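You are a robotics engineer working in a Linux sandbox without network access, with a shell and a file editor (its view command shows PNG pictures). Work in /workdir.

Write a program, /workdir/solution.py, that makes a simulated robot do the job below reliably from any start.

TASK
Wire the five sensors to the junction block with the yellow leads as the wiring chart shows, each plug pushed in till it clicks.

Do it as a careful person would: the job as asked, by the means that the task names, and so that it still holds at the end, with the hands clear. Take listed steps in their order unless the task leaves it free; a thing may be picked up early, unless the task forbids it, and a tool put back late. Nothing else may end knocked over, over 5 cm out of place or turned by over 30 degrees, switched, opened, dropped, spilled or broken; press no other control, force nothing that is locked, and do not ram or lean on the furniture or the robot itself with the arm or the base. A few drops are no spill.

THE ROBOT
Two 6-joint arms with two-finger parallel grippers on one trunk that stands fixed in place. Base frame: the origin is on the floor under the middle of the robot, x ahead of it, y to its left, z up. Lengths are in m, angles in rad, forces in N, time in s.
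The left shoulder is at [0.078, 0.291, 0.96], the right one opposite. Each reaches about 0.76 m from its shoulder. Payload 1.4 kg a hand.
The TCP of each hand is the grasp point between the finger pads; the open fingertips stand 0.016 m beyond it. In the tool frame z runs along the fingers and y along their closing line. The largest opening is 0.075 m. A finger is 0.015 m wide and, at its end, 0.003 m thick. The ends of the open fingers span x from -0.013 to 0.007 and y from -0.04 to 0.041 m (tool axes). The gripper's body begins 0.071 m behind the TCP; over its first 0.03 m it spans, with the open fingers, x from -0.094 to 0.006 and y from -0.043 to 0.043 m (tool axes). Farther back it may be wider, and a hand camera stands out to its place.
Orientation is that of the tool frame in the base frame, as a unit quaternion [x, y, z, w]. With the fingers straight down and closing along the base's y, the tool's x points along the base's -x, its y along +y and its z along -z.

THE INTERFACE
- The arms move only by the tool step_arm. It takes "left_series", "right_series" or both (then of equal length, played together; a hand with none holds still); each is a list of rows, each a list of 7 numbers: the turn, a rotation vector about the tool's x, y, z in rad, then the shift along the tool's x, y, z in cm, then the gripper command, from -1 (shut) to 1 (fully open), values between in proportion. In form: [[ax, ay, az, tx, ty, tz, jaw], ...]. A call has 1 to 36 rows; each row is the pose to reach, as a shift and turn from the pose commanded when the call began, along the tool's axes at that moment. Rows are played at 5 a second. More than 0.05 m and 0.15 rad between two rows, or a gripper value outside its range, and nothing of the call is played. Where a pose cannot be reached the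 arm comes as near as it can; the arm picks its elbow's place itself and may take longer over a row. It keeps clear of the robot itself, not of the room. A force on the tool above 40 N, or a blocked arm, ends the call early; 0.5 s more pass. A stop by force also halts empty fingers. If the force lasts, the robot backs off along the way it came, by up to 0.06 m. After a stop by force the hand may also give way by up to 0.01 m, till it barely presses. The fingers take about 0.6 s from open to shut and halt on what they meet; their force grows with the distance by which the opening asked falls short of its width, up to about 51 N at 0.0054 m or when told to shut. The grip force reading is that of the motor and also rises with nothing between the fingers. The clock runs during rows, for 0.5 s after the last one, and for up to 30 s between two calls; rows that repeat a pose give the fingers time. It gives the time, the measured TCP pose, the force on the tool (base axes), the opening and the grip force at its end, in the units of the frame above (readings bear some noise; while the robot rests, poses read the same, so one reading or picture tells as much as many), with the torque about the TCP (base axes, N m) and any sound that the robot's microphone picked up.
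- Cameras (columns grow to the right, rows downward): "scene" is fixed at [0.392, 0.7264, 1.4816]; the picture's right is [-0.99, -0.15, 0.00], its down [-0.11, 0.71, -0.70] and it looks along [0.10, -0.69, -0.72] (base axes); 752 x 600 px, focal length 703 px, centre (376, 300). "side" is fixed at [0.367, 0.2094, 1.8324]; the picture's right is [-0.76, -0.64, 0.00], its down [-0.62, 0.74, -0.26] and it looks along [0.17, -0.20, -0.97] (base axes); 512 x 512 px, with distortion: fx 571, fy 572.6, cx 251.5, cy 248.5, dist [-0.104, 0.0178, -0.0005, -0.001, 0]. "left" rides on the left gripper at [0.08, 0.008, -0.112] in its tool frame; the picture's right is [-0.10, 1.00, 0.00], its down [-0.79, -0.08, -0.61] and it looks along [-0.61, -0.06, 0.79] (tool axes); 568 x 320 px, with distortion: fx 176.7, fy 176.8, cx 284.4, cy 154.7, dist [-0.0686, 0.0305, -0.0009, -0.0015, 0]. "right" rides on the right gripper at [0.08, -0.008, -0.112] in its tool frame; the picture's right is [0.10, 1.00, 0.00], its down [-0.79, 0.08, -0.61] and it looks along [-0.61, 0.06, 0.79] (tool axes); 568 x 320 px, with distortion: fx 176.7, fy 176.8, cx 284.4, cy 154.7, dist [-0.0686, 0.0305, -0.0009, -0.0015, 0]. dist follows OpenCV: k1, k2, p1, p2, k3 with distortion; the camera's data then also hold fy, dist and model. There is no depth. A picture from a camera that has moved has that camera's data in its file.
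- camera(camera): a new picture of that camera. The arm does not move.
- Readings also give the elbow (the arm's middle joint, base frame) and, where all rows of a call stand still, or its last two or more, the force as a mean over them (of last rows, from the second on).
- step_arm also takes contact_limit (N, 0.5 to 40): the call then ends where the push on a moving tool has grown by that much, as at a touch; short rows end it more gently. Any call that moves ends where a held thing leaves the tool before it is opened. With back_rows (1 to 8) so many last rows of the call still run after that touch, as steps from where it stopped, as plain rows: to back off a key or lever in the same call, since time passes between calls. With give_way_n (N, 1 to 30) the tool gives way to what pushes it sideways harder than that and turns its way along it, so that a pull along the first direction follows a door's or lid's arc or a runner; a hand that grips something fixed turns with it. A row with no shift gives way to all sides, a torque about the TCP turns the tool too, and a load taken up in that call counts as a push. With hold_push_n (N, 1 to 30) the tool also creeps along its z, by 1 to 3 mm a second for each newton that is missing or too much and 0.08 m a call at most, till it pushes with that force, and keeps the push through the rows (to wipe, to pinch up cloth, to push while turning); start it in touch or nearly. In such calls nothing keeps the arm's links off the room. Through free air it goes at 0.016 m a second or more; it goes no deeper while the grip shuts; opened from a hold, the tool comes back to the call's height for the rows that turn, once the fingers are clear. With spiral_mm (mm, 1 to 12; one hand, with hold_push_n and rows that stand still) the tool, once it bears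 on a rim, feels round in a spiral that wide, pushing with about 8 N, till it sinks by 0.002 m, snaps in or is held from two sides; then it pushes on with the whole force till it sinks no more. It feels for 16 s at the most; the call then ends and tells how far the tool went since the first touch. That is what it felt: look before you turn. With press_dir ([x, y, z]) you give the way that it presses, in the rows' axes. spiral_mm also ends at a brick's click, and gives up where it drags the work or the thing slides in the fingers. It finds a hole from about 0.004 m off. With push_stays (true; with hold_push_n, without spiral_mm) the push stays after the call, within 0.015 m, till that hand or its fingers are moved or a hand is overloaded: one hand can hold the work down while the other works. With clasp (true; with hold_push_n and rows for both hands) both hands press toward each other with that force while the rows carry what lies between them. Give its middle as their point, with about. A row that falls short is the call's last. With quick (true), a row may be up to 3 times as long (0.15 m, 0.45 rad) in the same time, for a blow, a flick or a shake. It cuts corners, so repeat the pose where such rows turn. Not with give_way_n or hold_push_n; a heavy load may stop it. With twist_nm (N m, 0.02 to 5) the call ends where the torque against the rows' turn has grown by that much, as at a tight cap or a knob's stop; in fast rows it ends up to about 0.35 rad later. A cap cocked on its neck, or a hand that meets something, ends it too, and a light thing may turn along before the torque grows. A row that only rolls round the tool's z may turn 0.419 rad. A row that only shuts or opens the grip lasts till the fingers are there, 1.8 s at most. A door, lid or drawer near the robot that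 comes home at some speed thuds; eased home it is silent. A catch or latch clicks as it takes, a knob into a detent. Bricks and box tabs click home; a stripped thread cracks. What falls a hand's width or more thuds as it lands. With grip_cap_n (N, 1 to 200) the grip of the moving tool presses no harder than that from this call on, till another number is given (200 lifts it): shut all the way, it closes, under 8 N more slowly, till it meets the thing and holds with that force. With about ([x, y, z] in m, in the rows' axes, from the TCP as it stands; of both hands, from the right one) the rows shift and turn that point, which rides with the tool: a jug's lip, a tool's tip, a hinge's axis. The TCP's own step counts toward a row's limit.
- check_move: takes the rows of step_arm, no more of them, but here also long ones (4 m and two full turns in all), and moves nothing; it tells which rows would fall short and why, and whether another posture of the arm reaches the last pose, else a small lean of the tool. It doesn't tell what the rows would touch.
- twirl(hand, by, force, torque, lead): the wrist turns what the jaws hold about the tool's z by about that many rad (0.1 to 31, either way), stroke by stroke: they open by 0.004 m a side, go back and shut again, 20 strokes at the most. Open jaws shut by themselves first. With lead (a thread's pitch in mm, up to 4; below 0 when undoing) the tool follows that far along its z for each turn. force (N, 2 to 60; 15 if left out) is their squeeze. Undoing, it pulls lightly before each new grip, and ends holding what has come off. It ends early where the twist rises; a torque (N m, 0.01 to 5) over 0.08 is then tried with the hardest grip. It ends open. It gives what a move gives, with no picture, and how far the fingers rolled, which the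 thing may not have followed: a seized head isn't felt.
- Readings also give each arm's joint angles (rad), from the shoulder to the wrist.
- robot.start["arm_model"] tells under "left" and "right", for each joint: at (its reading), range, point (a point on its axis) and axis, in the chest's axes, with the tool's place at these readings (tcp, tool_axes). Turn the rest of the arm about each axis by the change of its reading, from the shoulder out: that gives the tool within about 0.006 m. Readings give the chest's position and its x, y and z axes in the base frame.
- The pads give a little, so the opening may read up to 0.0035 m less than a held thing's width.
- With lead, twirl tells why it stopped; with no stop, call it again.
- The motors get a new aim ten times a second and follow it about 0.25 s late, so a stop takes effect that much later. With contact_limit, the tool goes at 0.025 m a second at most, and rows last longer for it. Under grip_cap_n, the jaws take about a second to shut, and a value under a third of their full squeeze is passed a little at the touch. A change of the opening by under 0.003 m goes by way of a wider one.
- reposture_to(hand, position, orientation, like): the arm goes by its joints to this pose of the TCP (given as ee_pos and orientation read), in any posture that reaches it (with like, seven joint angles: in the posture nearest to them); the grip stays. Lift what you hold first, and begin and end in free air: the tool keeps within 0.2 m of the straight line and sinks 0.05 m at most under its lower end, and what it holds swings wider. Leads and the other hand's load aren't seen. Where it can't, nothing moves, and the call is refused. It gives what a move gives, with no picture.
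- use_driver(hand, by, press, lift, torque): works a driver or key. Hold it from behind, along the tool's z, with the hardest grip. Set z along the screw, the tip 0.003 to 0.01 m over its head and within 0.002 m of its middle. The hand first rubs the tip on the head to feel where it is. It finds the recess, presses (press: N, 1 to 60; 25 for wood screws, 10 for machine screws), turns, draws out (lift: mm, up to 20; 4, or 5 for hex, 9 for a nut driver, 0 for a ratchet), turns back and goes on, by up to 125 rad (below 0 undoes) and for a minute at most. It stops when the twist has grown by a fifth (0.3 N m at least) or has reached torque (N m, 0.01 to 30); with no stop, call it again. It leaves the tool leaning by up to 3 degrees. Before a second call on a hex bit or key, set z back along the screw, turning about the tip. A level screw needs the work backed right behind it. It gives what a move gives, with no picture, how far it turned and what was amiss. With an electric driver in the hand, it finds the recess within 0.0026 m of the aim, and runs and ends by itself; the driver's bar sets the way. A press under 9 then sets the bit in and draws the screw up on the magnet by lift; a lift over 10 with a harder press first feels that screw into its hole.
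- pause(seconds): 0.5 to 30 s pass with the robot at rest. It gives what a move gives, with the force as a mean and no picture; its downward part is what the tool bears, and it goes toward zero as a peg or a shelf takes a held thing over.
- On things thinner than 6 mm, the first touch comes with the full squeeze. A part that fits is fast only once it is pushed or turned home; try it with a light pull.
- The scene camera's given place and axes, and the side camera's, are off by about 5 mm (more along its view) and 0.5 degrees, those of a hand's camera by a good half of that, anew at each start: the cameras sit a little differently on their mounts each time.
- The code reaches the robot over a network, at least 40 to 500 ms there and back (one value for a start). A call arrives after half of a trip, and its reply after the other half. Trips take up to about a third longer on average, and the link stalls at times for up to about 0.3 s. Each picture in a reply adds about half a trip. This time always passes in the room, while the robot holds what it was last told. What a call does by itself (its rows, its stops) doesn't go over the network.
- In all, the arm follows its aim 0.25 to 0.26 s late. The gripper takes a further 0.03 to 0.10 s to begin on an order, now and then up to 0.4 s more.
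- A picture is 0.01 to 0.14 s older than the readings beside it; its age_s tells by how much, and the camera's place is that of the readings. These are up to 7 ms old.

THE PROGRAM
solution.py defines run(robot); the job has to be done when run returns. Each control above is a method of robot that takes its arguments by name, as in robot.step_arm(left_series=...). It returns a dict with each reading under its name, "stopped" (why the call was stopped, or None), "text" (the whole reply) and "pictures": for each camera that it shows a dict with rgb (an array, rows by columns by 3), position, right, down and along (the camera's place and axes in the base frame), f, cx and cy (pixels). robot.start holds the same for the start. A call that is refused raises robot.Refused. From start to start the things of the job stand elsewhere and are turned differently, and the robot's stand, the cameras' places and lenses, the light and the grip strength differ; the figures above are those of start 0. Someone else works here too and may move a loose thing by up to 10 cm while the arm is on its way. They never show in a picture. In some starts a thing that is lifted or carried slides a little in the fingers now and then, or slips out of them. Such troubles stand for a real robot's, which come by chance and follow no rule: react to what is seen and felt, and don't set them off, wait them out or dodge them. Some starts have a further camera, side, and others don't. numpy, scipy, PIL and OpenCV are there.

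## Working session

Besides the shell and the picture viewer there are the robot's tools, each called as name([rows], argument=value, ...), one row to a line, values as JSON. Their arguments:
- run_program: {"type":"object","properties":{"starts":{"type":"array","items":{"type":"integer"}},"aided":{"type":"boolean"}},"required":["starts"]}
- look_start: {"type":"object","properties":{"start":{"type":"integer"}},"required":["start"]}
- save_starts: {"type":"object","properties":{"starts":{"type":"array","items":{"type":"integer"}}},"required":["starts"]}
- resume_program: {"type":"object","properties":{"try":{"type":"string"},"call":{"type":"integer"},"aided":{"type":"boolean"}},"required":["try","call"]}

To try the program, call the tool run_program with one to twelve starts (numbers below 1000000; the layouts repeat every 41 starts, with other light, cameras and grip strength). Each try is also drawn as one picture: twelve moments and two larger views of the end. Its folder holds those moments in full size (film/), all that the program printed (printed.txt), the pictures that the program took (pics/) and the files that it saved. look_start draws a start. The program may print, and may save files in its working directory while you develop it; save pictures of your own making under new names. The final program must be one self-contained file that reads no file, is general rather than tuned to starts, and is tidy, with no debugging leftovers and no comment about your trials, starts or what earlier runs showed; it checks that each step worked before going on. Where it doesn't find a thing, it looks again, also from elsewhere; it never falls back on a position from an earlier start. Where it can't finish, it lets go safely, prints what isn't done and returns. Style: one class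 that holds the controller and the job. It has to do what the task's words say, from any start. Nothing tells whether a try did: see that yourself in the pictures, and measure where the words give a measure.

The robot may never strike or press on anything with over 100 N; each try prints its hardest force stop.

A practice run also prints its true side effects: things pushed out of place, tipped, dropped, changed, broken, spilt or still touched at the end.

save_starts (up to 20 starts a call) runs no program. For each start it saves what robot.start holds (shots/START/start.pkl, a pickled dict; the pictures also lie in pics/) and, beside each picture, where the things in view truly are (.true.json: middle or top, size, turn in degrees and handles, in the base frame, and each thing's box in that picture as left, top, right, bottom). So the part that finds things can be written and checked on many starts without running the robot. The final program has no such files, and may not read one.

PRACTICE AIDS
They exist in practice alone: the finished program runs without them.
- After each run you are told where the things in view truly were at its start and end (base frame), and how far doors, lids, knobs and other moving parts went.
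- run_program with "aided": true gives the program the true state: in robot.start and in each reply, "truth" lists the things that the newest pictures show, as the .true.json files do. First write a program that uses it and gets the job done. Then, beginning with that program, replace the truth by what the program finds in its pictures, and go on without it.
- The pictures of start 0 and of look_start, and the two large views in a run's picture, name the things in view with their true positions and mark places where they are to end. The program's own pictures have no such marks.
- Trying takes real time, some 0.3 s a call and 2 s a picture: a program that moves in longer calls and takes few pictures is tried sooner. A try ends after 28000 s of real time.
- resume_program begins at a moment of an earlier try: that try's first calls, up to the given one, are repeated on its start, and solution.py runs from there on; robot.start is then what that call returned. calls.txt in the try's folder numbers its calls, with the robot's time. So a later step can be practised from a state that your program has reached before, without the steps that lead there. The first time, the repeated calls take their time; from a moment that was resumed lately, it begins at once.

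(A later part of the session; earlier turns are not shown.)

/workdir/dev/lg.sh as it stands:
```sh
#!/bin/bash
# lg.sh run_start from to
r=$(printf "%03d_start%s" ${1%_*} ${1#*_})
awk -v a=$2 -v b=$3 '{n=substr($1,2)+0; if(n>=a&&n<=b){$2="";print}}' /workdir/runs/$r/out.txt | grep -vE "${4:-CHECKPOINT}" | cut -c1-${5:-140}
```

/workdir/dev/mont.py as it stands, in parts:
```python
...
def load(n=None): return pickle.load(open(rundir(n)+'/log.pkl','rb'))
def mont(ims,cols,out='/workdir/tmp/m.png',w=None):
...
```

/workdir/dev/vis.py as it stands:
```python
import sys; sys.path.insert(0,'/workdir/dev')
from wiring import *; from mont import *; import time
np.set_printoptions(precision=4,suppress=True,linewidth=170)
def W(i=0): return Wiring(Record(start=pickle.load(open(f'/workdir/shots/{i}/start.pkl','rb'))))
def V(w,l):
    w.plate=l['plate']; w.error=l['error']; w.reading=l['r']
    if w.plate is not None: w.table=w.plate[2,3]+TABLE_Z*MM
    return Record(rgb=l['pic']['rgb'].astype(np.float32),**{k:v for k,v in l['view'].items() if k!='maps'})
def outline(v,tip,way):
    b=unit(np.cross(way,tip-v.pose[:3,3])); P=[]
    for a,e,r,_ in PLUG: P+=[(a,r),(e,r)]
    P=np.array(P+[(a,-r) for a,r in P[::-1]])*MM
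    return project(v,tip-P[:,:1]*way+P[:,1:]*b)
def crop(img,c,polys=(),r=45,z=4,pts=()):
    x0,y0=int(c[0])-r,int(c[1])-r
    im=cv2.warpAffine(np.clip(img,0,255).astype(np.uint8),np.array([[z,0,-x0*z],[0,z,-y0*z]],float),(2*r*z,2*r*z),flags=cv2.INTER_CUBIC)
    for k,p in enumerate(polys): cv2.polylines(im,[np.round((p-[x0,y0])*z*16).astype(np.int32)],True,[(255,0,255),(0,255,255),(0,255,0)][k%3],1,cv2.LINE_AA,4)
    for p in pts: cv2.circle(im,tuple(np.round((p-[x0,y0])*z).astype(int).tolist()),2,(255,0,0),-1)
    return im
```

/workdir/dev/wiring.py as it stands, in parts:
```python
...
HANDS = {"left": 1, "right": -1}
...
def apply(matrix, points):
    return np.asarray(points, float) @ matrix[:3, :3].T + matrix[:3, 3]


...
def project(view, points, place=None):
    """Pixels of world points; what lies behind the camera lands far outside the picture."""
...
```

run_program(starts=[34,35,36,37,38,39,40,69,71])

```text
start 34: the program ran to its end; ended at 1009 s after 709 calls; force stops 0; side effects: none; picture: runs/058_start34/film.png
truly, at the start (base frame, m): sensor lead middle [0.449, 0.043, 0.743]; sensor plug middle [0.478, 0.319, 0.747], turned -9.0 degrees; sensor plug middle [0.421, -0.232, 0.747], turned -4.0 degrees; sensor lead middle [0.511, -0.065, 0.744]; sensor plug middle [0.495, 0.21, 0.747], turned 0.0 degrees; sensor plug middle [0.507, -0.338, 0.747], turned -13.0 degrees; sensor lead middle [0.486, -0.05, 0.743]; sensor plug middle [0.514, 0.222, 0.747], turned 5.0 degrees; sensor plug middle [0.455, -0.322, 0.747], turned -6.0 degrees; sensor lead middle [0.593, 0.074, 0.743]; sensor plug middle [0.608, 0.351, 0.747], turned 12.0 degrees; sensor plug middle [0.576, -0.203, 0.747], turned 7.0 degrees; sensor lead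 middle [0.634, 0.059, 0.744]; sensor plug middle [0.556, 0.324, 0.747], turned 11.0 degrees; sensor plug middle [0.702, -0.21, 0.747], turned 14.0 degrees; foot bush middle [0.347, -0.558, 0.755], turned 180.0 degrees
truly, at the end (base frame, m): sensor lead middle [0.425, -0.095, 0.799]; sensor plug middle [0.364, -0.094, 0.785], turned 1.0 degrees; sensor plug middle [0.367, -0.195, 0.793], turned -12.0 degrees; sensor lead middle [0.424, 0.062, 0.801]; sensor plug middle [0.366, 0.155, 0.793], turned 135.0 degrees; sensor plug middle [0.364, 0.074, 0.785], turned -141.0 degrees; sensor lead middle [0.435, -0.123, 0.797]; sensor plug middle [0.364, -0.01, 0.785], turned 0.0 degrees; sensor plug middle [0.366, -0.285, 0.793], turned -68.0 degrees; sensor lead middle [0.455, 0.086, 0.83]; sensor plug middle [0.367, 0.225, 0.793], turned 3.0 degrees; sensor plug middle [0.365, -0.052, 0.785], turned 180.0 degrees; sensor lead middle [0.446, 0.142, 0.841]; sensor plug middle [0.367, 0.295, 0.793], turned -135.0 degrees; sensor plug middle [0.364, 0.032, 0.785], turned -180.0 degrees; pump cover middle [0.05, 0.815, 0.747], turned -5.0 degrees
All five sensors are wired.

start 35: the program ran to its end; ended at 2300 s after 1216 calls; force stops 1, the hardest at 40 N; side effects: none; picture: runs/058_start35/film.png
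truly, at the start (base frame, m): sensor lead middle [0.484, 0.063, 0.752]; sensor plug middle [0.522, 0.334, 0.747], turned 5.0 degrees; sensor plug middle [0.381, -0.185, 0.787], turned 53.0 degrees; sensor lead middle [0.535, -0.071, 0.745]; sensor plug middle [0.545, 0.191, 0.747], turned -71.0 degrees; sensor plug middle [0.471, -0.336, 0.747], turned -180.0 degrees; sensor lead middle [0.584, 0.086, 0.743]; sensor plug middle [0.566, 0.363, 0.747], turned 14.0 degrees; sensor plug middle [0.6, -0.191, 0.747], turned 10.0 degrees; sensor lead middle [0.657, -0.094, 0.743]; sensor plug middle [0.617, 0.18, 0.747], turned 9.0 degrees; sensor plug middle [0.696, -0.368, 0.747], turned 9.0 degrees; sensor lead middle [0.571, -0.009, 0.743]; sensor plug middle [0.55, 0.267, 0.747], turned 21.0 degrees; sensor plug middle [0.582, -0.286, 0.747], turned 15.0 degrees; foot bush middle [0.397, -0.558, 0.755], turned 180.0 degrees
truly, at the end (base frame, m): sensor lead middle [0.461, 0.04, 0.789]; sensor plug middle [0.416, 0.155, 0.793], turned -43.0 degrees; sensor plug middle [0.414, 0.074, 0.785], turned -136.0 degrees; sensor lead middle [0.498, -0.127, 0.803]; sensor plug middle [0.414, -0.094, 0.785], turned -1.0 degrees; sensor plug middle [0.416, -0.195, 0.793], turned -46.0 degrees; sensor lead middle [0.489, 0.157, 0.806]; sensor plug middle [0.416, 0.295, 0.793], turned -45.0 degrees; sensor plug middle [0.415, 0.032, 0.785], turned -136.0 degrees; sensor lead middle [0.489, -0.146, 0.881]; sensor plug middle [0.414, -0.01, 0.785], turned -1.0 degrees; sensor plug middle [0.417, -0.285, 0.793], turned -180.0 degrees; sensor lead middle [0.495, 0.075, 0.818]; sensor plug middle [0.416, 0.225, 0.793], turned -44.0 degrees; sensor plug middle [0.414, -0.052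, 0.785], turned 180.0 degrees; pump cover middle [0.1, 0.815, 0.747], turned -5.0 degrees
All five sensors are wired.

start 36: the program ran to its end; ended at 1738 s after 1016 calls; force stops 2, the hardest at 40 N; side effects: none; picture: runs/058_start36/film.png
truly, at the start (base frame, m): sensor lead middle [0.469, -0.064, 0.743]; sensor plug middle [0.465, 0.213, 0.747], turned 7.0 degrees; sensor plug middle [0.468, -0.341, 0.747], turned 2.0 degrees; sensor lead middle [0.514, 0.008, 0.744]; sensor plug middle [0.482, 0.281, 0.747], turned 8.0 degrees; sensor plug middle [0.598, -0.252, 0.747], turned -66.0 degrees; sensor lead middle [0.546, -0.145, 0.743]; sensor plug middle [0.59, 0.129, 0.747], turned 4.0 degrees; sensor plug middle [0.504, -0.42, 0.747], turned 4.0 degrees; sensor lead middle [0.613, 0.04, 0.743]; sensor plug middle [0.608, 0.318, 0.747], turned 4.0 degrees; sensor plug middle [0.62, -0.237, 0.747], turned 4.0 degrees; sensor lead middle [0.663, 0.085, 0.743]; sensor plug middle [0.661, 0.362, 0.747], turned 1.0 degrees; sensor plug middle [0.665, -0.193, 0.747], turned 1.0 degrees; foot bush middle [0.397, -0.608, 0.755], turned 180.0 degrees
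truly, at the end (base frame, m): sensor lead middle [0.493, 0.041, 0.788]; sensor plug middle [0.417, 0.105, 0.793], turned -135.0 degrees; sensor plug middle [0.414, 0.024, 0.785], turned 180.0 degrees; sensor lead middle [0.465, -0.004, 0.8]; sensor plug middle [0.416, 0.175, 0.793], turned -1.0 degrees; sensor plug middle [0.414, -0.102, 0.785], turned 180.0 degrees; sensor lead middle [0.344, -0.214, 0.877]; sensor plug middle [0.413, -0.144, 0.785], turned -97.0 degrees; sensor plug middle [0.416, -0.245, 0.793], turned -45.0 degrees; sensor lead middle [0.493, -0.166, 0.822]; sensor plug middle [0.414, -0.06, 0.785], turned 0.0 degrees; sensor plug middle [0.416, -0.335, 0.793], turned -90.0 degrees; sensor lead middle [0.488, 0.075, 0.824]; sensor plug middle [0.417, 0.245, 0.793], turned -46.0 degrees; sensor plug middle [0.414, -0.019, 0.785], turned 179.0 degrees
All five sensors are wired.

start 37: the program ran to its end; ended at 1448 s after 862 calls; force stops 0; side effects: none; picture: runs/058_start37/film.png
truly, at the start (base frame, m): sensor lead middle [0.486, -0.1, 0.743]; sensor plug middle [0.471, 0.176, 0.747], turned 4.0 degrees; sensor plug middle [0.5, -0.377, 0.747], turned 4.0 degrees; sensor lead middle [0.555, -0.146, 0.743]; sensor plug middle [0.541, 0.131, 0.747], turned 11.0 degrees; sensor plug middle [0.569, -0.423, 0.747], turned 2.0 degrees; sensor lead middle [0.575, -0.004, 0.744]; sensor plug middle [0.602, 0.272, 0.747], turned 0.0 degrees; sensor plug middle [0.513, -0.271, 0.747], turned -115.0 degrees; sensor lead middle [0.631, -0.173, 0.744]; sensor plug middle [0.6, 0.102, 0.747], turned -170.0 degrees; sensor plug middle [0.661, -0.449, 0.747], turned 8.0 degrees; sensor lead middle [0.615, 0.049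, 0.743]; sensor plug middle [0.636, 0.324, 0.747], turned -14.0 degrees; sensor plug middle [0.597, -0.227, 0.747], turned -11.0 degrees; pump cover middle [0.1, 0.765, 0.747], turned -5.0 degrees
truly, at the end (base frame, m): sensor lead middle [0.499, -0.182, 0.808]; sensor plug middle [0.414, -0.144, 0.785], turned -9.0 degrees; sensor plug middle [0.416, -0.245, 0.793], turned -90.0 degrees; sensor lead middle [0.486, 0.057, 0.793]; sensor plug middle [0.416, 0.105, 0.793], turned -135.0 degrees; sensor plug middle [0.414, 0.024, 0.785], turned 179.0 degrees; sensor lead middle [0.497, -0.182, 0.843]; sensor plug middle [0.414, -0.06, 0.785], turned 0.0 degrees; sensor plug middle [0.416, -0.335, 0.793], turned -90.0 degrees; sensor lead middle [0.498, 0.1, 0.837]; sensor plug middle [0.417, 0.245, 0.793], turned -135.0 degrees; sensor plug middle [0.415, -0.018, 0.785], turned -91.0 degrees; sensor lead middle [0.497, 0.046, 0.835]; sensor plug middle [0.416, 0.175, 0.793], turned 0.0 degrees; sensor plug middle [0.414, -0.102, 0.785], turned -180.0 degrees; pump cover middle [0.1, 0.765, 0.747], turned -5.0 degrees
All five sensors are wired.

start 38: the program ran to its end; ended at 1083 s after 712 calls; force stops 0; side effects: none; picture: runs/058_start38/film.png
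truly, at the start (base frame, m): sensor lead middle [0.463, -0.009, 0.743]; sensor plug middle [0.465, 0.268, 0.747], turned 3.0 degrees; sensor plug middle [0.465, -0.287, 0.747], turned 7.0 degrees; sensor lead middle [0.44, -0.153, 0.743]; sensor plug middle [0.417, 0.123, 0.747], turned 5.0 degrees; sensor plug middle [0.462, -0.429, 0.747], turned 5.0 degrees; sensor lead middle [0.516, -0.134, 0.743]; sensor plug middle [0.514, 0.143, 0.747], turned 1.0 degrees; sensor plug middle [0.518, -0.411, 0.747], turned 1.0 degrees; sensor lead middle [0.598, -0.021, 0.743]; sensor plug middle [0.548, 0.251, 0.747], turned 11.0 degrees; sensor plug middle [0.648, -0.294, 0.747], turned 11.0 degrees; sensor lead middle [0.557, 0.019, 0.743]; sensor plug middle [0.508, 0.292, 0.747], turned 11.0 degrees; sensor plug middle [0.606, -0.254, 0.747], turned 11.0 degrees; foot bush middle [0.347, -0.608, 0.755], turned 180.0 degrees
truly, at the end (base frame, m): sensor lead middle [0.448, 0.044, 0.824]; sensor plug middle [0.366, 0.175, 0.793], turned 22.0 degrees; sensor plug middle [0.364, -0.102, 0.785], turned -179.0 degrees; sensor lead middle [0.415, 0.011, 0.805]; sensor plug middle [0.366, 0.105, 0.793], turned 180.0 degrees; sensor plug middle [0.363, 0.024, 0.785], turned 180.0 degrees; sensor lead middle [0.45, -0.169, 0.864]; sensor plug middle [0.364, -0.144, 0.785], turned 0.0 degrees; sensor plug middle [0.366, -0.245, 0.793], turned -90.0 degrees; sensor lead middle [0.438, 0.11, 0.886]; sensor plug middle [0.367, 0.245, 0.793], turned -32.0 degrees; sensor plug middle [0.364, -0.018, 0.785], turned -180.0 degrees; sensor lead middle [0.448, -0.18, 0.848]; sensor plug middle [0.364, -0.06, 0.785], turned 0.0 degrees; sensor plug middle [0.366, -0.335, 0.793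], turned -91.0 degrees; pump cover middle [0.05, 0.765, 0.747], turned -5.0 degrees
All five sensors are wired.

start 39: the program ran to its end; ended at 1745 s after 1026 calls; force stops 0; side effects: none; picture: runs/058_start39/film.png
truly, at the start (base frame, m): sensor lead middle [0.387, 0.012, 0.743]; sensor plug middle [0.383, 0.289, 0.747], turned 2.0 degrees; sensor plug middle [0.391, -0.266, 0.747], turned 1.0 degrees; sensor lead middle [0.419, 0.027, 0.743]; sensor plug middle [0.416, 0.304, 0.747], turned 2.0 degrees; sensor plug middle [0.423, -0.251, 0.747], turned 1.0 degrees; sensor lead middle [0.463, 0.051, 0.743]; sensor plug middle [0.451, 0.328, 0.747], turned 3.0 degrees; sensor plug middle [0.475, -0.226, 0.747], turned 3.0 degrees; sensor lead middle [0.504, -0.13, 0.743]; sensor plug middle [0.52, 0.147, 0.747], turned -2.0 degrees; sensor plug middle [0.488, -0.406, 0.747], turned -3.0 degrees; sensor lead middle [0.573, 0.057, 0.743]; sensor plug middle [0.576, 0.334, 0.747], turned 0.0 degrees; sensor plug middle [0.569, -0.221, 0.747], turned 0.0 degrees; wiring chart middle [0.723, 0.06, 0.873], turned -77.0 degrees
truly, at the end (base frame, m): sensor lead middle [0.379, 0.109, 0.795]; sensor plug middle [0.315, 0.225, 0.793], turned 12.0 degrees; sensor plug middle [0.314, -0.052, 0.785], turned -180.0 degrees; sensor lead middle [0.379, -0.082, 0.809]; sensor plug middle [0.314, -0.094, 0.785], turned 34.0 degrees; sensor plug middle [0.316, -0.195, 0.793], turned 1.0 degrees; sensor lead middle [0.36, -0.089, 0.845]; sensor plug middle [0.314, -0.01, 0.785], turned -45.0 degrees; sensor plug middle [0.316, -0.285, 0.793], turned -45.0 degrees; sensor lead middle [0.352, 0.132, 0.848]; sensor plug middle [0.317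, 0.296, 0.794], turned 111.0 degrees; sensor plug middle [0.314, 0.032, 0.785], turned 79.0 degrees; sensor lead middle [0.38, 0.138, 0.794]; sensor plug middle [0.316, 0.155, 0.793], turned -45.0 degrees; sensor plug middle [0.314, 0.074, 0.785], turned -134.0 degrees; foot bush middle [0.297, -0.558, 0.755], turned 180.0 degrees
All five sensors are wired.

start 40: the program ran to its end; ended at 1052 s after 692 calls; force stops 0; side effects: none; picture: runs/058_start40/film.png
truly, at the start (base frame, m): sensor lead middle [0.443, 0.027, 0.743]; sensor plug middle [0.45, 0.304, 0.747], turned 19.0 degrees; sensor plug middle [0.439, -0.25, 0.747], turned -89.0 degrees; sensor lead middle [0.441, -0.171, 0.743]; sensor plug middle [0.476, 0.104, 0.75], turned 34.0 degrees; sensor plug middle [0.408, -0.446, 0.747], turned -9.0 degrees; sensor lead middle [0.535, -0.05, 0.743]; sensor plug middle [0.535, 0.225, 0.747], turned 0.0 degrees; sensor plug middle [0.524, -0.327, 0.747], turned 8.0 degrees; sensor lead middle [0.516, -0.014, 0.744]; sensor plug middle [0.424, 0.247, 0.747], turned -68.0 degrees; sensor plug middle [0.573, -0.284, 0.747], turned 29.0 degrees; sensor lead middle [0.603, 0.016, 0.743]; sensor plug middle [0.578, 0.292, 0.747], turned 6.0 degrees; sensor plug middle [0.629, -0.26, 0.747], turned 6.0 degrees; foot bush middle [0.347, -0.608, 0.755], turned 180.0 degrees
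truly, at the end (base frame, m): sensor lead middle [0.421, -0.153, 0.798]; sensor plug middle [0.364, -0.06, 0.785], turned 0.0 degrees; sensor plug middle [0.366, -0.335, 0.793], turned -68.0 degrees; sensor lead middle [0.407, -0.019, 0.792]; sensor plug middle [0.367, 0.104, 0.793], turned 180.0 degrees; sensor plug middle [0.364, 0.024, 0.785], turned 179.0 degrees; sensor lead middle [0.447, 0.096, 0.858]; sensor plug middle [0.367, 0.245, 0.793], turned -90.0 degrees; sensor plug middle [0.364, -0.018, 0.785], turned 169.0 degrees; sensor lead middle [0.427, -0.001, 0.811]; sensor plug middle [0.367, 0.175, 0.793], turned -90.0 degrees; sensor plug middle [0.364, -0.102, 0.785], turned 124.0 degrees; sensor lead middle [0.432, -0.167, 0.789]; sensor plug middle [0.363, -0.144, 0.785], turned 0.0 degrees; sensor plug middle [0.366, -0.245, 0.793], turned -22.0 degrees; pump cover middle [0.05, 0.765, 0.747], turned -5.0 degrees
All five sensors are wired.

start 69: the program ran to its end; ended at 1228 s after 732 calls; force stops 0; side effects: none; picture: runs/058_start69/film.png
truly, at the start (base frame, m): sensor lead middle [0.434, -0.04, 0.747]; sensor plug middle [0.404, 0.232, 0.747], turned -161.0 degrees; sensor plug middle [0.437, -0.316, 0.747], turned 5.0 degrees; sensor lead middle [0.415, 0.063, 0.745]; sensor plug middle [0.369, 0.335, 0.747], turned -175.0 degrees; sensor plug middle [0.468, -0.207, 0.747], turned 0.0 degrees; sensor lead middle [0.456, 0.035, 0.746]; sensor plug middle [0.47, 0.312, 0.747], turned 178.0 degrees; sensor plug middle [0.409, -0.236, 0.747], turned -24.0 degrees; sensor lead middle [0.505, -0.041, 0.745]; sensor plug middle [0.54, 0.232, 0.747], turned 180.0 degrees; sensor plug middle [0.499, -0.315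, 0.747], turned 7.0 degrees; sensor lead middle [0.498, 0.13, 0.743]; sensor plug middle [0.455, 0.403, 0.747], turned 11.0 degrees; sensor plug middle [0.558, -0.139, 0.747], turned 11.0 degrees; spacer sleeve middle [0.342, -0.508, 0.767], turned 180.0 degrees
truly, at the end (base frame, m): sensor lead middle [0.358, 0.109, 0.786]; sensor plug middle [0.316, 0.205, 0.793], turned 44.0 degrees; sensor plug middle [0.313, 0.124, 0.785], turned -89.0 degrees; sensor lead middle [0.342, -0.009, 0.803]; sensor plug middle [0.314, -0.045, 0.785], turned 1.0 degrees; sensor plug middle [0.316, -0.145, 0.793], turned -11.0 degrees; sensor lead middle [0.358, -0.046, 0.801]; sensor plug middle [0.315, 0.04, 0.785], turned -46.0 degrees; sensor plug middle [0.316, -0.234, 0.793], turned 90.0 degrees; sensor lead middle [0.392, 0.187, 0.824]; sensor plug middle [0.317, 0.345, 0.793], turned -45.0 degrees; sensor plug middle [0.314, 0.082, 0.785], turned 68.0 degrees; sensor lead middle [0.395, 0.161, 0.818]; sensor plug middle [0.316, 0.275, 0.793], turned 57.0 degrees; sensor plug middle [0.315, -0.002, 0.785], turned -157.0 degrees; foot bush middle [0.297, -0.553, 0.755], turned 180.0 degrees
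All five sensors are wired.

start 71: the program ran to its end; ended at 1496 s after 871 calls; force stops 0; side effects: none; picture: runs/058_start71/film.png
truly, at the start (base frame, m): sensor lead middle [0.564, -0.101, 0.744]; sensor plug middle [0.529, 0.173, 0.747], turned -104.0 degrees; sensor plug middle [0.582, -0.377, 0.747], turned 5.0 degrees; sensor lead middle [0.623, 0.057, 0.743]; sensor plug middle [0.663, 0.331, 0.747], turned -7.0 degrees; sensor plug middle [0.584, -0.218, 0.747], turned -8.0 degrees; sensor lead middle [0.552, 0.091, 0.743]; sensor plug middle [0.583, 0.365, 0.747], turned -6.0 degrees; sensor plug middle [0.514, -0.183, 0.747], turned -5.0 degrees; sensor lead middle [0.694, 0.073, 0.743]; sensor plug middle [0.707, 0.344, 0.747], turned 12.0 degrees; sensor plug middle [0.669, -0.201, 0.747], turned -8.0 degrees; sensor lead middle [0.731, -0.015, 0.745]; sensor plug middle [0.668, 0.254, 0.747], turned 6.0 degrees; sensor plug middle [0.776, -0.288, 0.747], turned -172.0 degrees; foot bush middle [0.447, -0.558, 0.755], turned 180.0 degrees
truly, at the end (base frame, m): sensor lead middle [0.523, 0.057, 0.792]; sensor plug middle [0.466, 0.155, 0.793], turned 90.0 degrees; sensor plug middle [0.464, 0.074, 0.785], turned -179.0 degrees; sensor lead middle [0.547, 0.08, 0.817]; sensor plug middle [0.466, 0.225, 0.793], turned -46.0 degrees; sensor plug middle [0.465, -0.052, 0.785], turned -180.0 degrees; sensor lead middle [0.507, -0.087, 0.79]; sensor plug middle [0.464, -0.094, 0.785], turned -1.0 degrees; sensor plug middle [0.467, -0.195, 0.793], turned 135.0 degrees; sensor lead middle [0.537, -0.156, 0.88]; sensor plug middle [0.466, -0.285, 0.793], turned 0.0 degrees; sensor plug middle [0.464, -0.01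, 0.785], turned 135.0 degrees; sensor lead middle [0.538, 0.133, 0.819]; sensor plug middle [0.465, 0.032, 0.785], turned 5.0 degrees; sensor plug middle [0.467, 0.295, 0.793], turned 46.0 degrees; pump cover middle [0.15, 0.815, 0.747], turned -5.0 degrees
All five sensors are wired.
```

```bash
cd /workdir; python dev/sm.py 58 | grep -vE '^[0-9]+ P[0-9][lr] -?[0-9]+,-?[0-9]+ o1[0-9.]+( c)? v[-0-9.]+ p OK( c)?$' | cut -c1-170
```

```text
== 058_start34
415 P6l 242,328 o12.1 v-1.9 p OK FAINT
464 Sr 293,-134 o12.3 c c FAINT
506 P1r 168,-263 o12.3 c v-3.6 p p p p R p OK FAINT
648 P5l 174,286 o12.3 c v-1.6 p OK FAINT [709 1009s
== 058_start35
48 Sl -48,-151
54 Sl -48,-151
70 REHANGl -48,-151 o12.4 c
131 Sl 140,38
137 D- 147,34 high
161 P0l 132,-30 high LEFT o6.5
471 P6l 146,263 high o12.2 c SHED- TRAPPED
539 P6l 147,277 high o12.4 c SHED- TRAPPED SHED- SHED1 SHED-
666 Sl 151,277 o12.4
760 Sl 41,297 o13.2 c
803 P1l 187,27 high o7.6 {stopped in row 6 (left hand): the force on the tool passed i}
957 Sr 282,-350 o13.2
978 P2l 208,168 c
1042 P9r 137,-388 o12.4 v-2.7 p OK AGAIN c AGAIN c AGAIN c AGAIN c AGAIN c [1216 2300s
== 058_start36
30 P0r 54,-277 high o12.4 v-3.7 p OK
85 P7l 60,299 high o12.4 v-1. p OK
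243 P4l 175,183 o13.0 c v-2.8 p c c
398 P8r 138,-132 {stopped in row 2 (right hand): the force on the tool passed } o12.4 {stopped in row 5 (right hand): the force on the tool passed } c SHED- TRAPPED R
527 P2l 194,372 o12.6 v-4.6 p p p p OK
697 Sr 250,-129 high o13.2 c
737 P1r 103,-157 o12.4 c v0.4 c p OK
811 P5l 225,284 o12.6 c v-2.6 p OK AGAIN c AGAIN c AGAIN c AGAIN c AGAIN c [1016 1737s
== 058_start37
121 P0r 154,-358 o12.5 c SHED- TRAPPED SHED- SHED1
272 P9r 100,-248 o12.5 c SHED- v-1.3 p OK
450 P3r 182,-164 c
633 P5l 115,211 c
654 P5l 101,202 o12.5 c
701 Sl 79,415 o12.3
721 P5l 137,420 o12.5 c v-1.9 p OK AGAIN c AGAIN c AGAIN c [862 1448s
== 058_start38
361 P2l 145,347 o12.4 c v-1.3 p p p c
580 P1r 282,-229 o12.8 v-3.2 p p OK
663 P5l 184,344 o12.4 v-1.8 p OK [712 1083s
== 058_start39
 FREE o12.2 freed
297 P4l 101,319 o12.2 c v-2.7 p R OK R
566 Sr 111,-132 o13.0 c c
678 Sl 243,-68 o11.9 c c
722 Sl 206,55 o12.2 c c
767 P5l 162,229 o12.2 c LEFT v4.
815 P5l 147,257 o13.0 c LEFT v7.4
870 Sl 96,267 o12.2 c c
915 P5l 166,269 o12.8 v0.2 p p p p OK [1026 1745s
== 058_start40
 FREE o13.0 freed
208 P7l 139,165 high o12.6 v-2.8 p R OK
327 P9r 97,-158 high o12.4 c v-2.4 p OK
390 P3r 227,-262 o12.4 v-1.5 p OK R
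506 P1r 163,-258 o12.4 c v-1.7 p p p p OK R
641 P5l 180,273 o12.4 v-3.2 p OK [692 1051s
== 058_start69
30 P4l 56,286
256 P2l 158,271 high o12.2 c v-1.3 p OK
321 P9r 110,-253 o12.4 c v-2.3
368 P9r 141,-327 o13.1 v-2.9 p R OK
428 P3r 244,-179 high o13.0 v-3. p OK
482 P6l 144,347 o12.4 v-2.9 p p OK
550 P1r 176,-262 o12.4 c v-1.2
661 P5l 129,165 high o12.4 c v-1.2 p R OK [732 1228s
== 058_start71
83 P8r 75,-171 high o12.2 v-1.4 p OK
205 P7l 95,167
394 Sl 242,351 o10.7
414 Sl 248,346 o10.7
444 REHANGr 240,350 high o12.9 c
515 Sr 99,-297 o12.6
535 D- 139,-284
542 Sr 146,-273 o12.6 c
691 REHANGl 316,-285 o12.9 c
804 P5l 106,273 o12.9 c v-0.8 p OK [871 1495s
```

View /workdir/runs/058_start36/film.png

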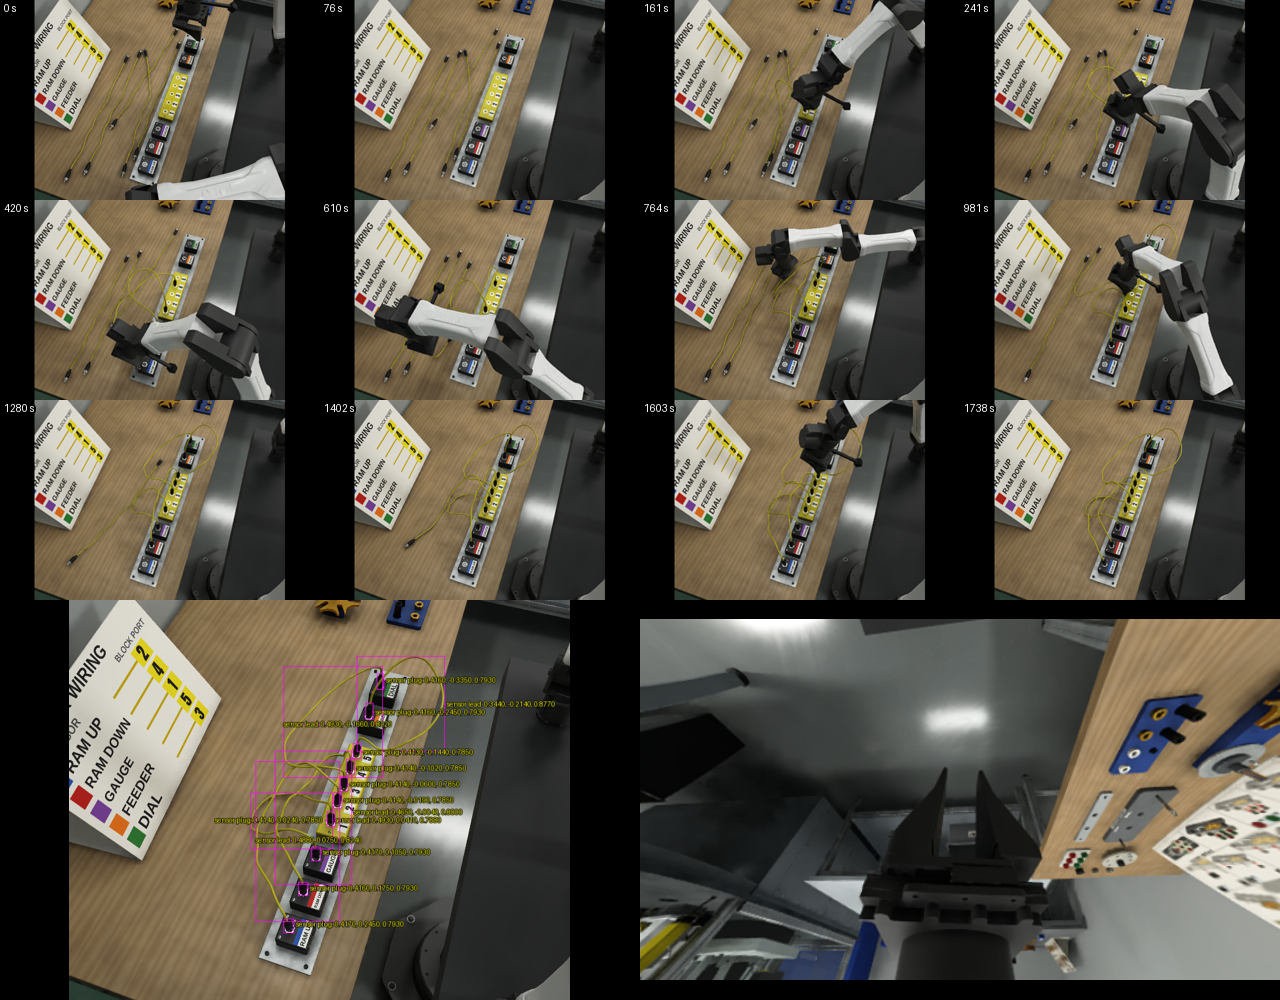

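```bash
cd /workdir && dev/lg.sh 58_36 398 460 'CHECKPOINT|gentle' 190; echo; dev/lg.sh 58_35 803 830 'CHECKPOINT' 190; echo;  dev/lg.sh 58_35 471 670 'CHECKPOINT|gentle|est' 150; echo; dev/lg.sh 58_37 121 320 'CHECKPOINT|gentle|est|press' 150
```

```text
[398  survey 2 sure margin 25 2s
[398  PLUG 8 [ 0.1384 -0.1315 -0.0255] [-0.2478 -0.9688 0. ] ('right', (0.0), 0.25, (0.13))
[401  look right True [ 66. 124.] [-4.3 -0.7 0. ] [0. 0. 0.]
[401  pick fit [ 0.1399 -0.1278 -0.0255] [-0.2531 -0.9674 0. ] 0.6197
[404  pick fit [ 0.1406 -0.1273 -0.0255] [-0.2421 -0.9702 0. ] 0.6063
[406  >> step_arm stopped in row 2 (right hand): the force on the tool passed its limit at 40 N (the readings are from after the stop); the commanded pose is now the measured one
[412  landed [-7.5 -2.9 -0.1] [-1.1 1.8 0.2] [2.5 2.5 6. ]
[414  shut 0.0124 33.3 [-7.9 -3.4 -0.7] [-1.3 1.9 -0. ]
[415  >> step_arm stopped in row 5 (right hand): the force on the tool passed its limit at 40 N (the readings are from after the stop); the commanded pose is now the measured one
[417  lifted est [27. -0. 18.1] 76 0 tilt 91
[418  seen est [28.5 2.8 17.5] 78 0.24 tilt 93
[418  pivot plan (8, 0, 0.28)
[418  CLEAR 0.4
[419  SHED -1.2 [ 0.1321 -0.1215 -0.0037] [-17.3 -8.2 -0.3] [0.11, -0.24, 0.01]
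[443  TRAPPED
[460  ASIDE [ 0.11 -0.2524 -0.0155] 0.0224

[803  survey 5 sure 2s
[803  PLUG 1 [ 0.1871 0.0268 -0.0255] [-0.042 -0.9991 0. ] ('left', (0.0), 0.35, (0.13))
[805  pick fit [ 0.1868 0.0277 -0.0255] [-0.0603 -0.9982 0. ] 0.5732
[808  look left False [ 0. 10.] [ 0. -0. 0.] [ 0. -0. 0.]
[808  pick fit [ 0.1905 0.0272 -0.0255] [-0.0678 -0.9977 0. ] 0.5504
[813  high [-0.3 0.3 8.9] [-1.8 0.8 0.1]
[816  landed [ 4.2 -3.8 11.4] [-1.3 -1.2 -0.2] [-6.6 2.4 3.8]
[817  gentle 0.0076 [ 2.2 -2.8 2.5] [-0.8 -0.4 -0. ]
[818  shut 0.0076 0.0 [ 2.1 -2.8 2.4] [-0.8 -0.4 -0. ]
[821  >> step_arm stopped in row 6 (left hand): the force on the tool passed its limit at 40 N (the readings are from after the stop); the commanded pose is now the measured one
[825  survey 1 UNSURE 80,392:m0.45l26 1s

[471  survey 1 sure margin 19 1s
[471  PLUG 6 [ 0.1459 0.2634 -0.0255] [-0.0556 0.9985 0. ] ('left', (0.0), 0.35, (0.0))
[474  pick fit [ 0.1487 0.2604 -0.0255] [-0.008 1. 0. ] 0.6743
[477  pick fit [ 0.1486 0.2602 -0.0255] [0.0428 0.9991 0. ] 0.5491
[483  high [0.7 1. 3.7] [-0.1 -0.2 0.1]
[486  landed [-0.3 1. 0. ] [ 0.3 0.2 -0.1] [ 1.2 -1. 3.9]
[488  shut 0.0122 35.0 [-1. 1.5 0.1] [0.4 0.4 0. ]
[490  pivot plan (5, 0, 0.38)
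[490  CLEAR 0.5
[498  SHED -1.2 [0.1572 0.2032 0.1303] [-6.1 3.8 -4.4] [-0.16, -0.55, 0.01]
[515  TRAPPED
[533  ASIDE [ 0.11 0.3714 -0.0156] 0.0221
[539  survey 1 sure margin 18 1s
[539  PLUG 6 [ 0.1468 0.2774 -0.0255] [-0.1177 0.993 0. ] ('left', (0.0), 0.25, (0.0))
[541  pick fit [ 0.1492 0.2726 -0.0255] [-0.0983 0.9952 0. ] 0.6569
[544  pick fit [ 0.1493 0.2727 -0.0255] [-0.0977 0.9952 0. ] 0.581
[549  high [-0.5 0.5 3.1] [ 0.1 -0. 0. ]
[552  landed [-0. 0.6 3.2] [ 0.2 -0. 0. ] [-9.6 2.6 3.7]
[554  shut 0.0124 28.9 [2.4 0.4 3.7] [ 0.3 -0.6 -0.1]
[556  pivot plan (5, 0, 0.38)
[556  CLEAR 0.2
[569  SHED -1.2 [0.1341 0.1665 0.1938] [-7.1 4.5 -5.3] [-0.18, -0.56, 0.0]
[585  TRAPPED
[603  SHED -1.2 [0.1267 0.1578 0.2012] [-6.4 3.6 -5.6] [-0.19, -0.46, -0.02]
[619  SHED 1.2 [0.1075 0.0065 0.2721] [-8.5 0. -3.2] [0.01, -0.04, 0.0]
[630  SHED -1.2 [0.1247 0.1711 0.2281] [-7.8 7.8 -5. ] [-0.3, -0.38, -0.04]
[650  ASIDE [ 0.11 0.3724 -0.0155] 0.0221
[666  survey 5 sure margin 16 3s
[666  SHIFT [ 0.1507 0.2768 -0.0255] 'left' ((0.0), 0, (0.0)) [ 0.11 0.34 -0.0255] [-0.2636 0.9646 0. ]
[668  pick fit [ 0.1511 0.2722 -0.0255] [-0.2307 0.973 0. ] 0.6306

[121  survey 1 sure 1s
[121  PLUG 0 [ 0.154 -0.3581 -0.0255] [ 0.026 -0.9997 0. ] ('right', (0.0), 0.35, (0.0))
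[124  pick fit [ 0.1546 -0.3568 -0.0255] [-0.0194 -0.9998 0. ] 0.628
[127  pick fit [ 0.1543 -0.3581 -0.0255] [-0.0004 -1. 0. ] 0.6468
[131  landed [-1.2 -0.1 -1.6] [-0.2 0.2 -0. ] [-3.1 -0.2 5.2]
[133  shut 0.0125 30.8 [-1.1 -0.5 -1.4] [-0.3 0.5 0. ]
[135  pivot plan (0, 0, 0.38)
[135  CLEAR 0.1
[144  SHED -1.2 [ 0.1769 -0.2992 0.1654] [-10.9 -2.3 -3.8] [0.02, -0.48, 0.0]
[156  TRAPPED
[173  SHED -1.2 [ 0.1788 -0.2514 0.205 ] [-8.8 -3.2 -4.8] [0.1, -0.59, 0.04]
[186  SHED 1.2 [ 0.1985 -0.0844 0.2057] [-10. 3.6 -2.2] [-0.04, -0.78, -0.02]
[208  ASIDE [ 0.1122 -0.3717 -0.0156] 0.0224
[213  survey 1 sure 1s
[213  PLUG 2 [ 0.1875 0.3245 -0.0255] [0.0699 0.9976 0. ] ('left', (0.0), 0.35, (-0.13))
[216  pick fit [ 0.1877 0.326 -0.0255] [0.0742 0.9972 0. ] 0.661
[219  pick fit [ 0.1874 0.3261 -0.0255] [0.0622 0.9981 0. ] 0.4417
[225  landed [-0.5 0.4 -1.2] [0.2 0. 0. ] [ 1.6 -1.5 3.6]
[227  shut 0.0125 35.8 [-0.7 0.8 -1.5] [0.1 0.1 0. ]
[229  pivot plan (1, 0, 0.38)
[239  pivot 2.6 [15.3 6.9 -1.6 -5.7] 4.8
[266  >> step_arm heard: snap
[272  survey 1 sure margin 24 1s
[272  PLUG 9 [ 0.0996 -0.2478 -0.0255] [-0.2241 -0.9746 0. ] ('right', (0.0), 0.35, (0.0))
[274  pick fit [ 0.1004 -0.2451 -0.0255] [-0.2706 -0.9627 0. ] 0.5849
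[277  pick fit [ 0.1007 -0.2455 -0.0255] [-0.2659 -0.964 0. ] 0.5523
[279  landed [-1.5 -1.3 -0.1] [-0. 0.3 -0.2] [-1.1 1.4 2.8]
[281  shut 0.0125 31.2 [-1.5 -1.7 -0.1] [-0.3 0.3 -0.1]
[283  pivot plan (9, 0, 0.38)
[283  CLEAR 1.0
[296  SHED -1.2 [ 0.1354 -0.1269 0.1918] [-9. -5.9 -5.1] [0.13, -0.49, 0.06]
```

```bash
cd /workdir && cat > t64.py <<'E'
import sys; sys.path.insert(0,'/workdir/dev')
from vis import *
ims=[]
for a in sys.argv[3:]:
    r,h,sel=a.split(':'); w=W(0); L=[l for l in load(r) if l['cam'] not in HANDS and int(l['tag'].split()[0]) in eval(sel)]
    for l in L:
        v=V(w,l); ref=next((m for m in L if m['tag'].split()[1:] and int(m['tag'].split()[0])>=int(l['tag'].split()[0])),l)
        c=project(v,apply(ref['tool'][h],[0,0,-0.0]))
        ims.append(lab(crop(255*(v.rgb/255)**0.75,c,r=int(sys.argv[2]),z=1),r+' '+l['tag']))
mont(ims,int(sys.argv[1]))
E
python t64.py 4 160 '58_35:left:range(470,632)' '58_37:right:range(120,298)' '58_36:right:range(396,446)'
```

```text
(no output)
```

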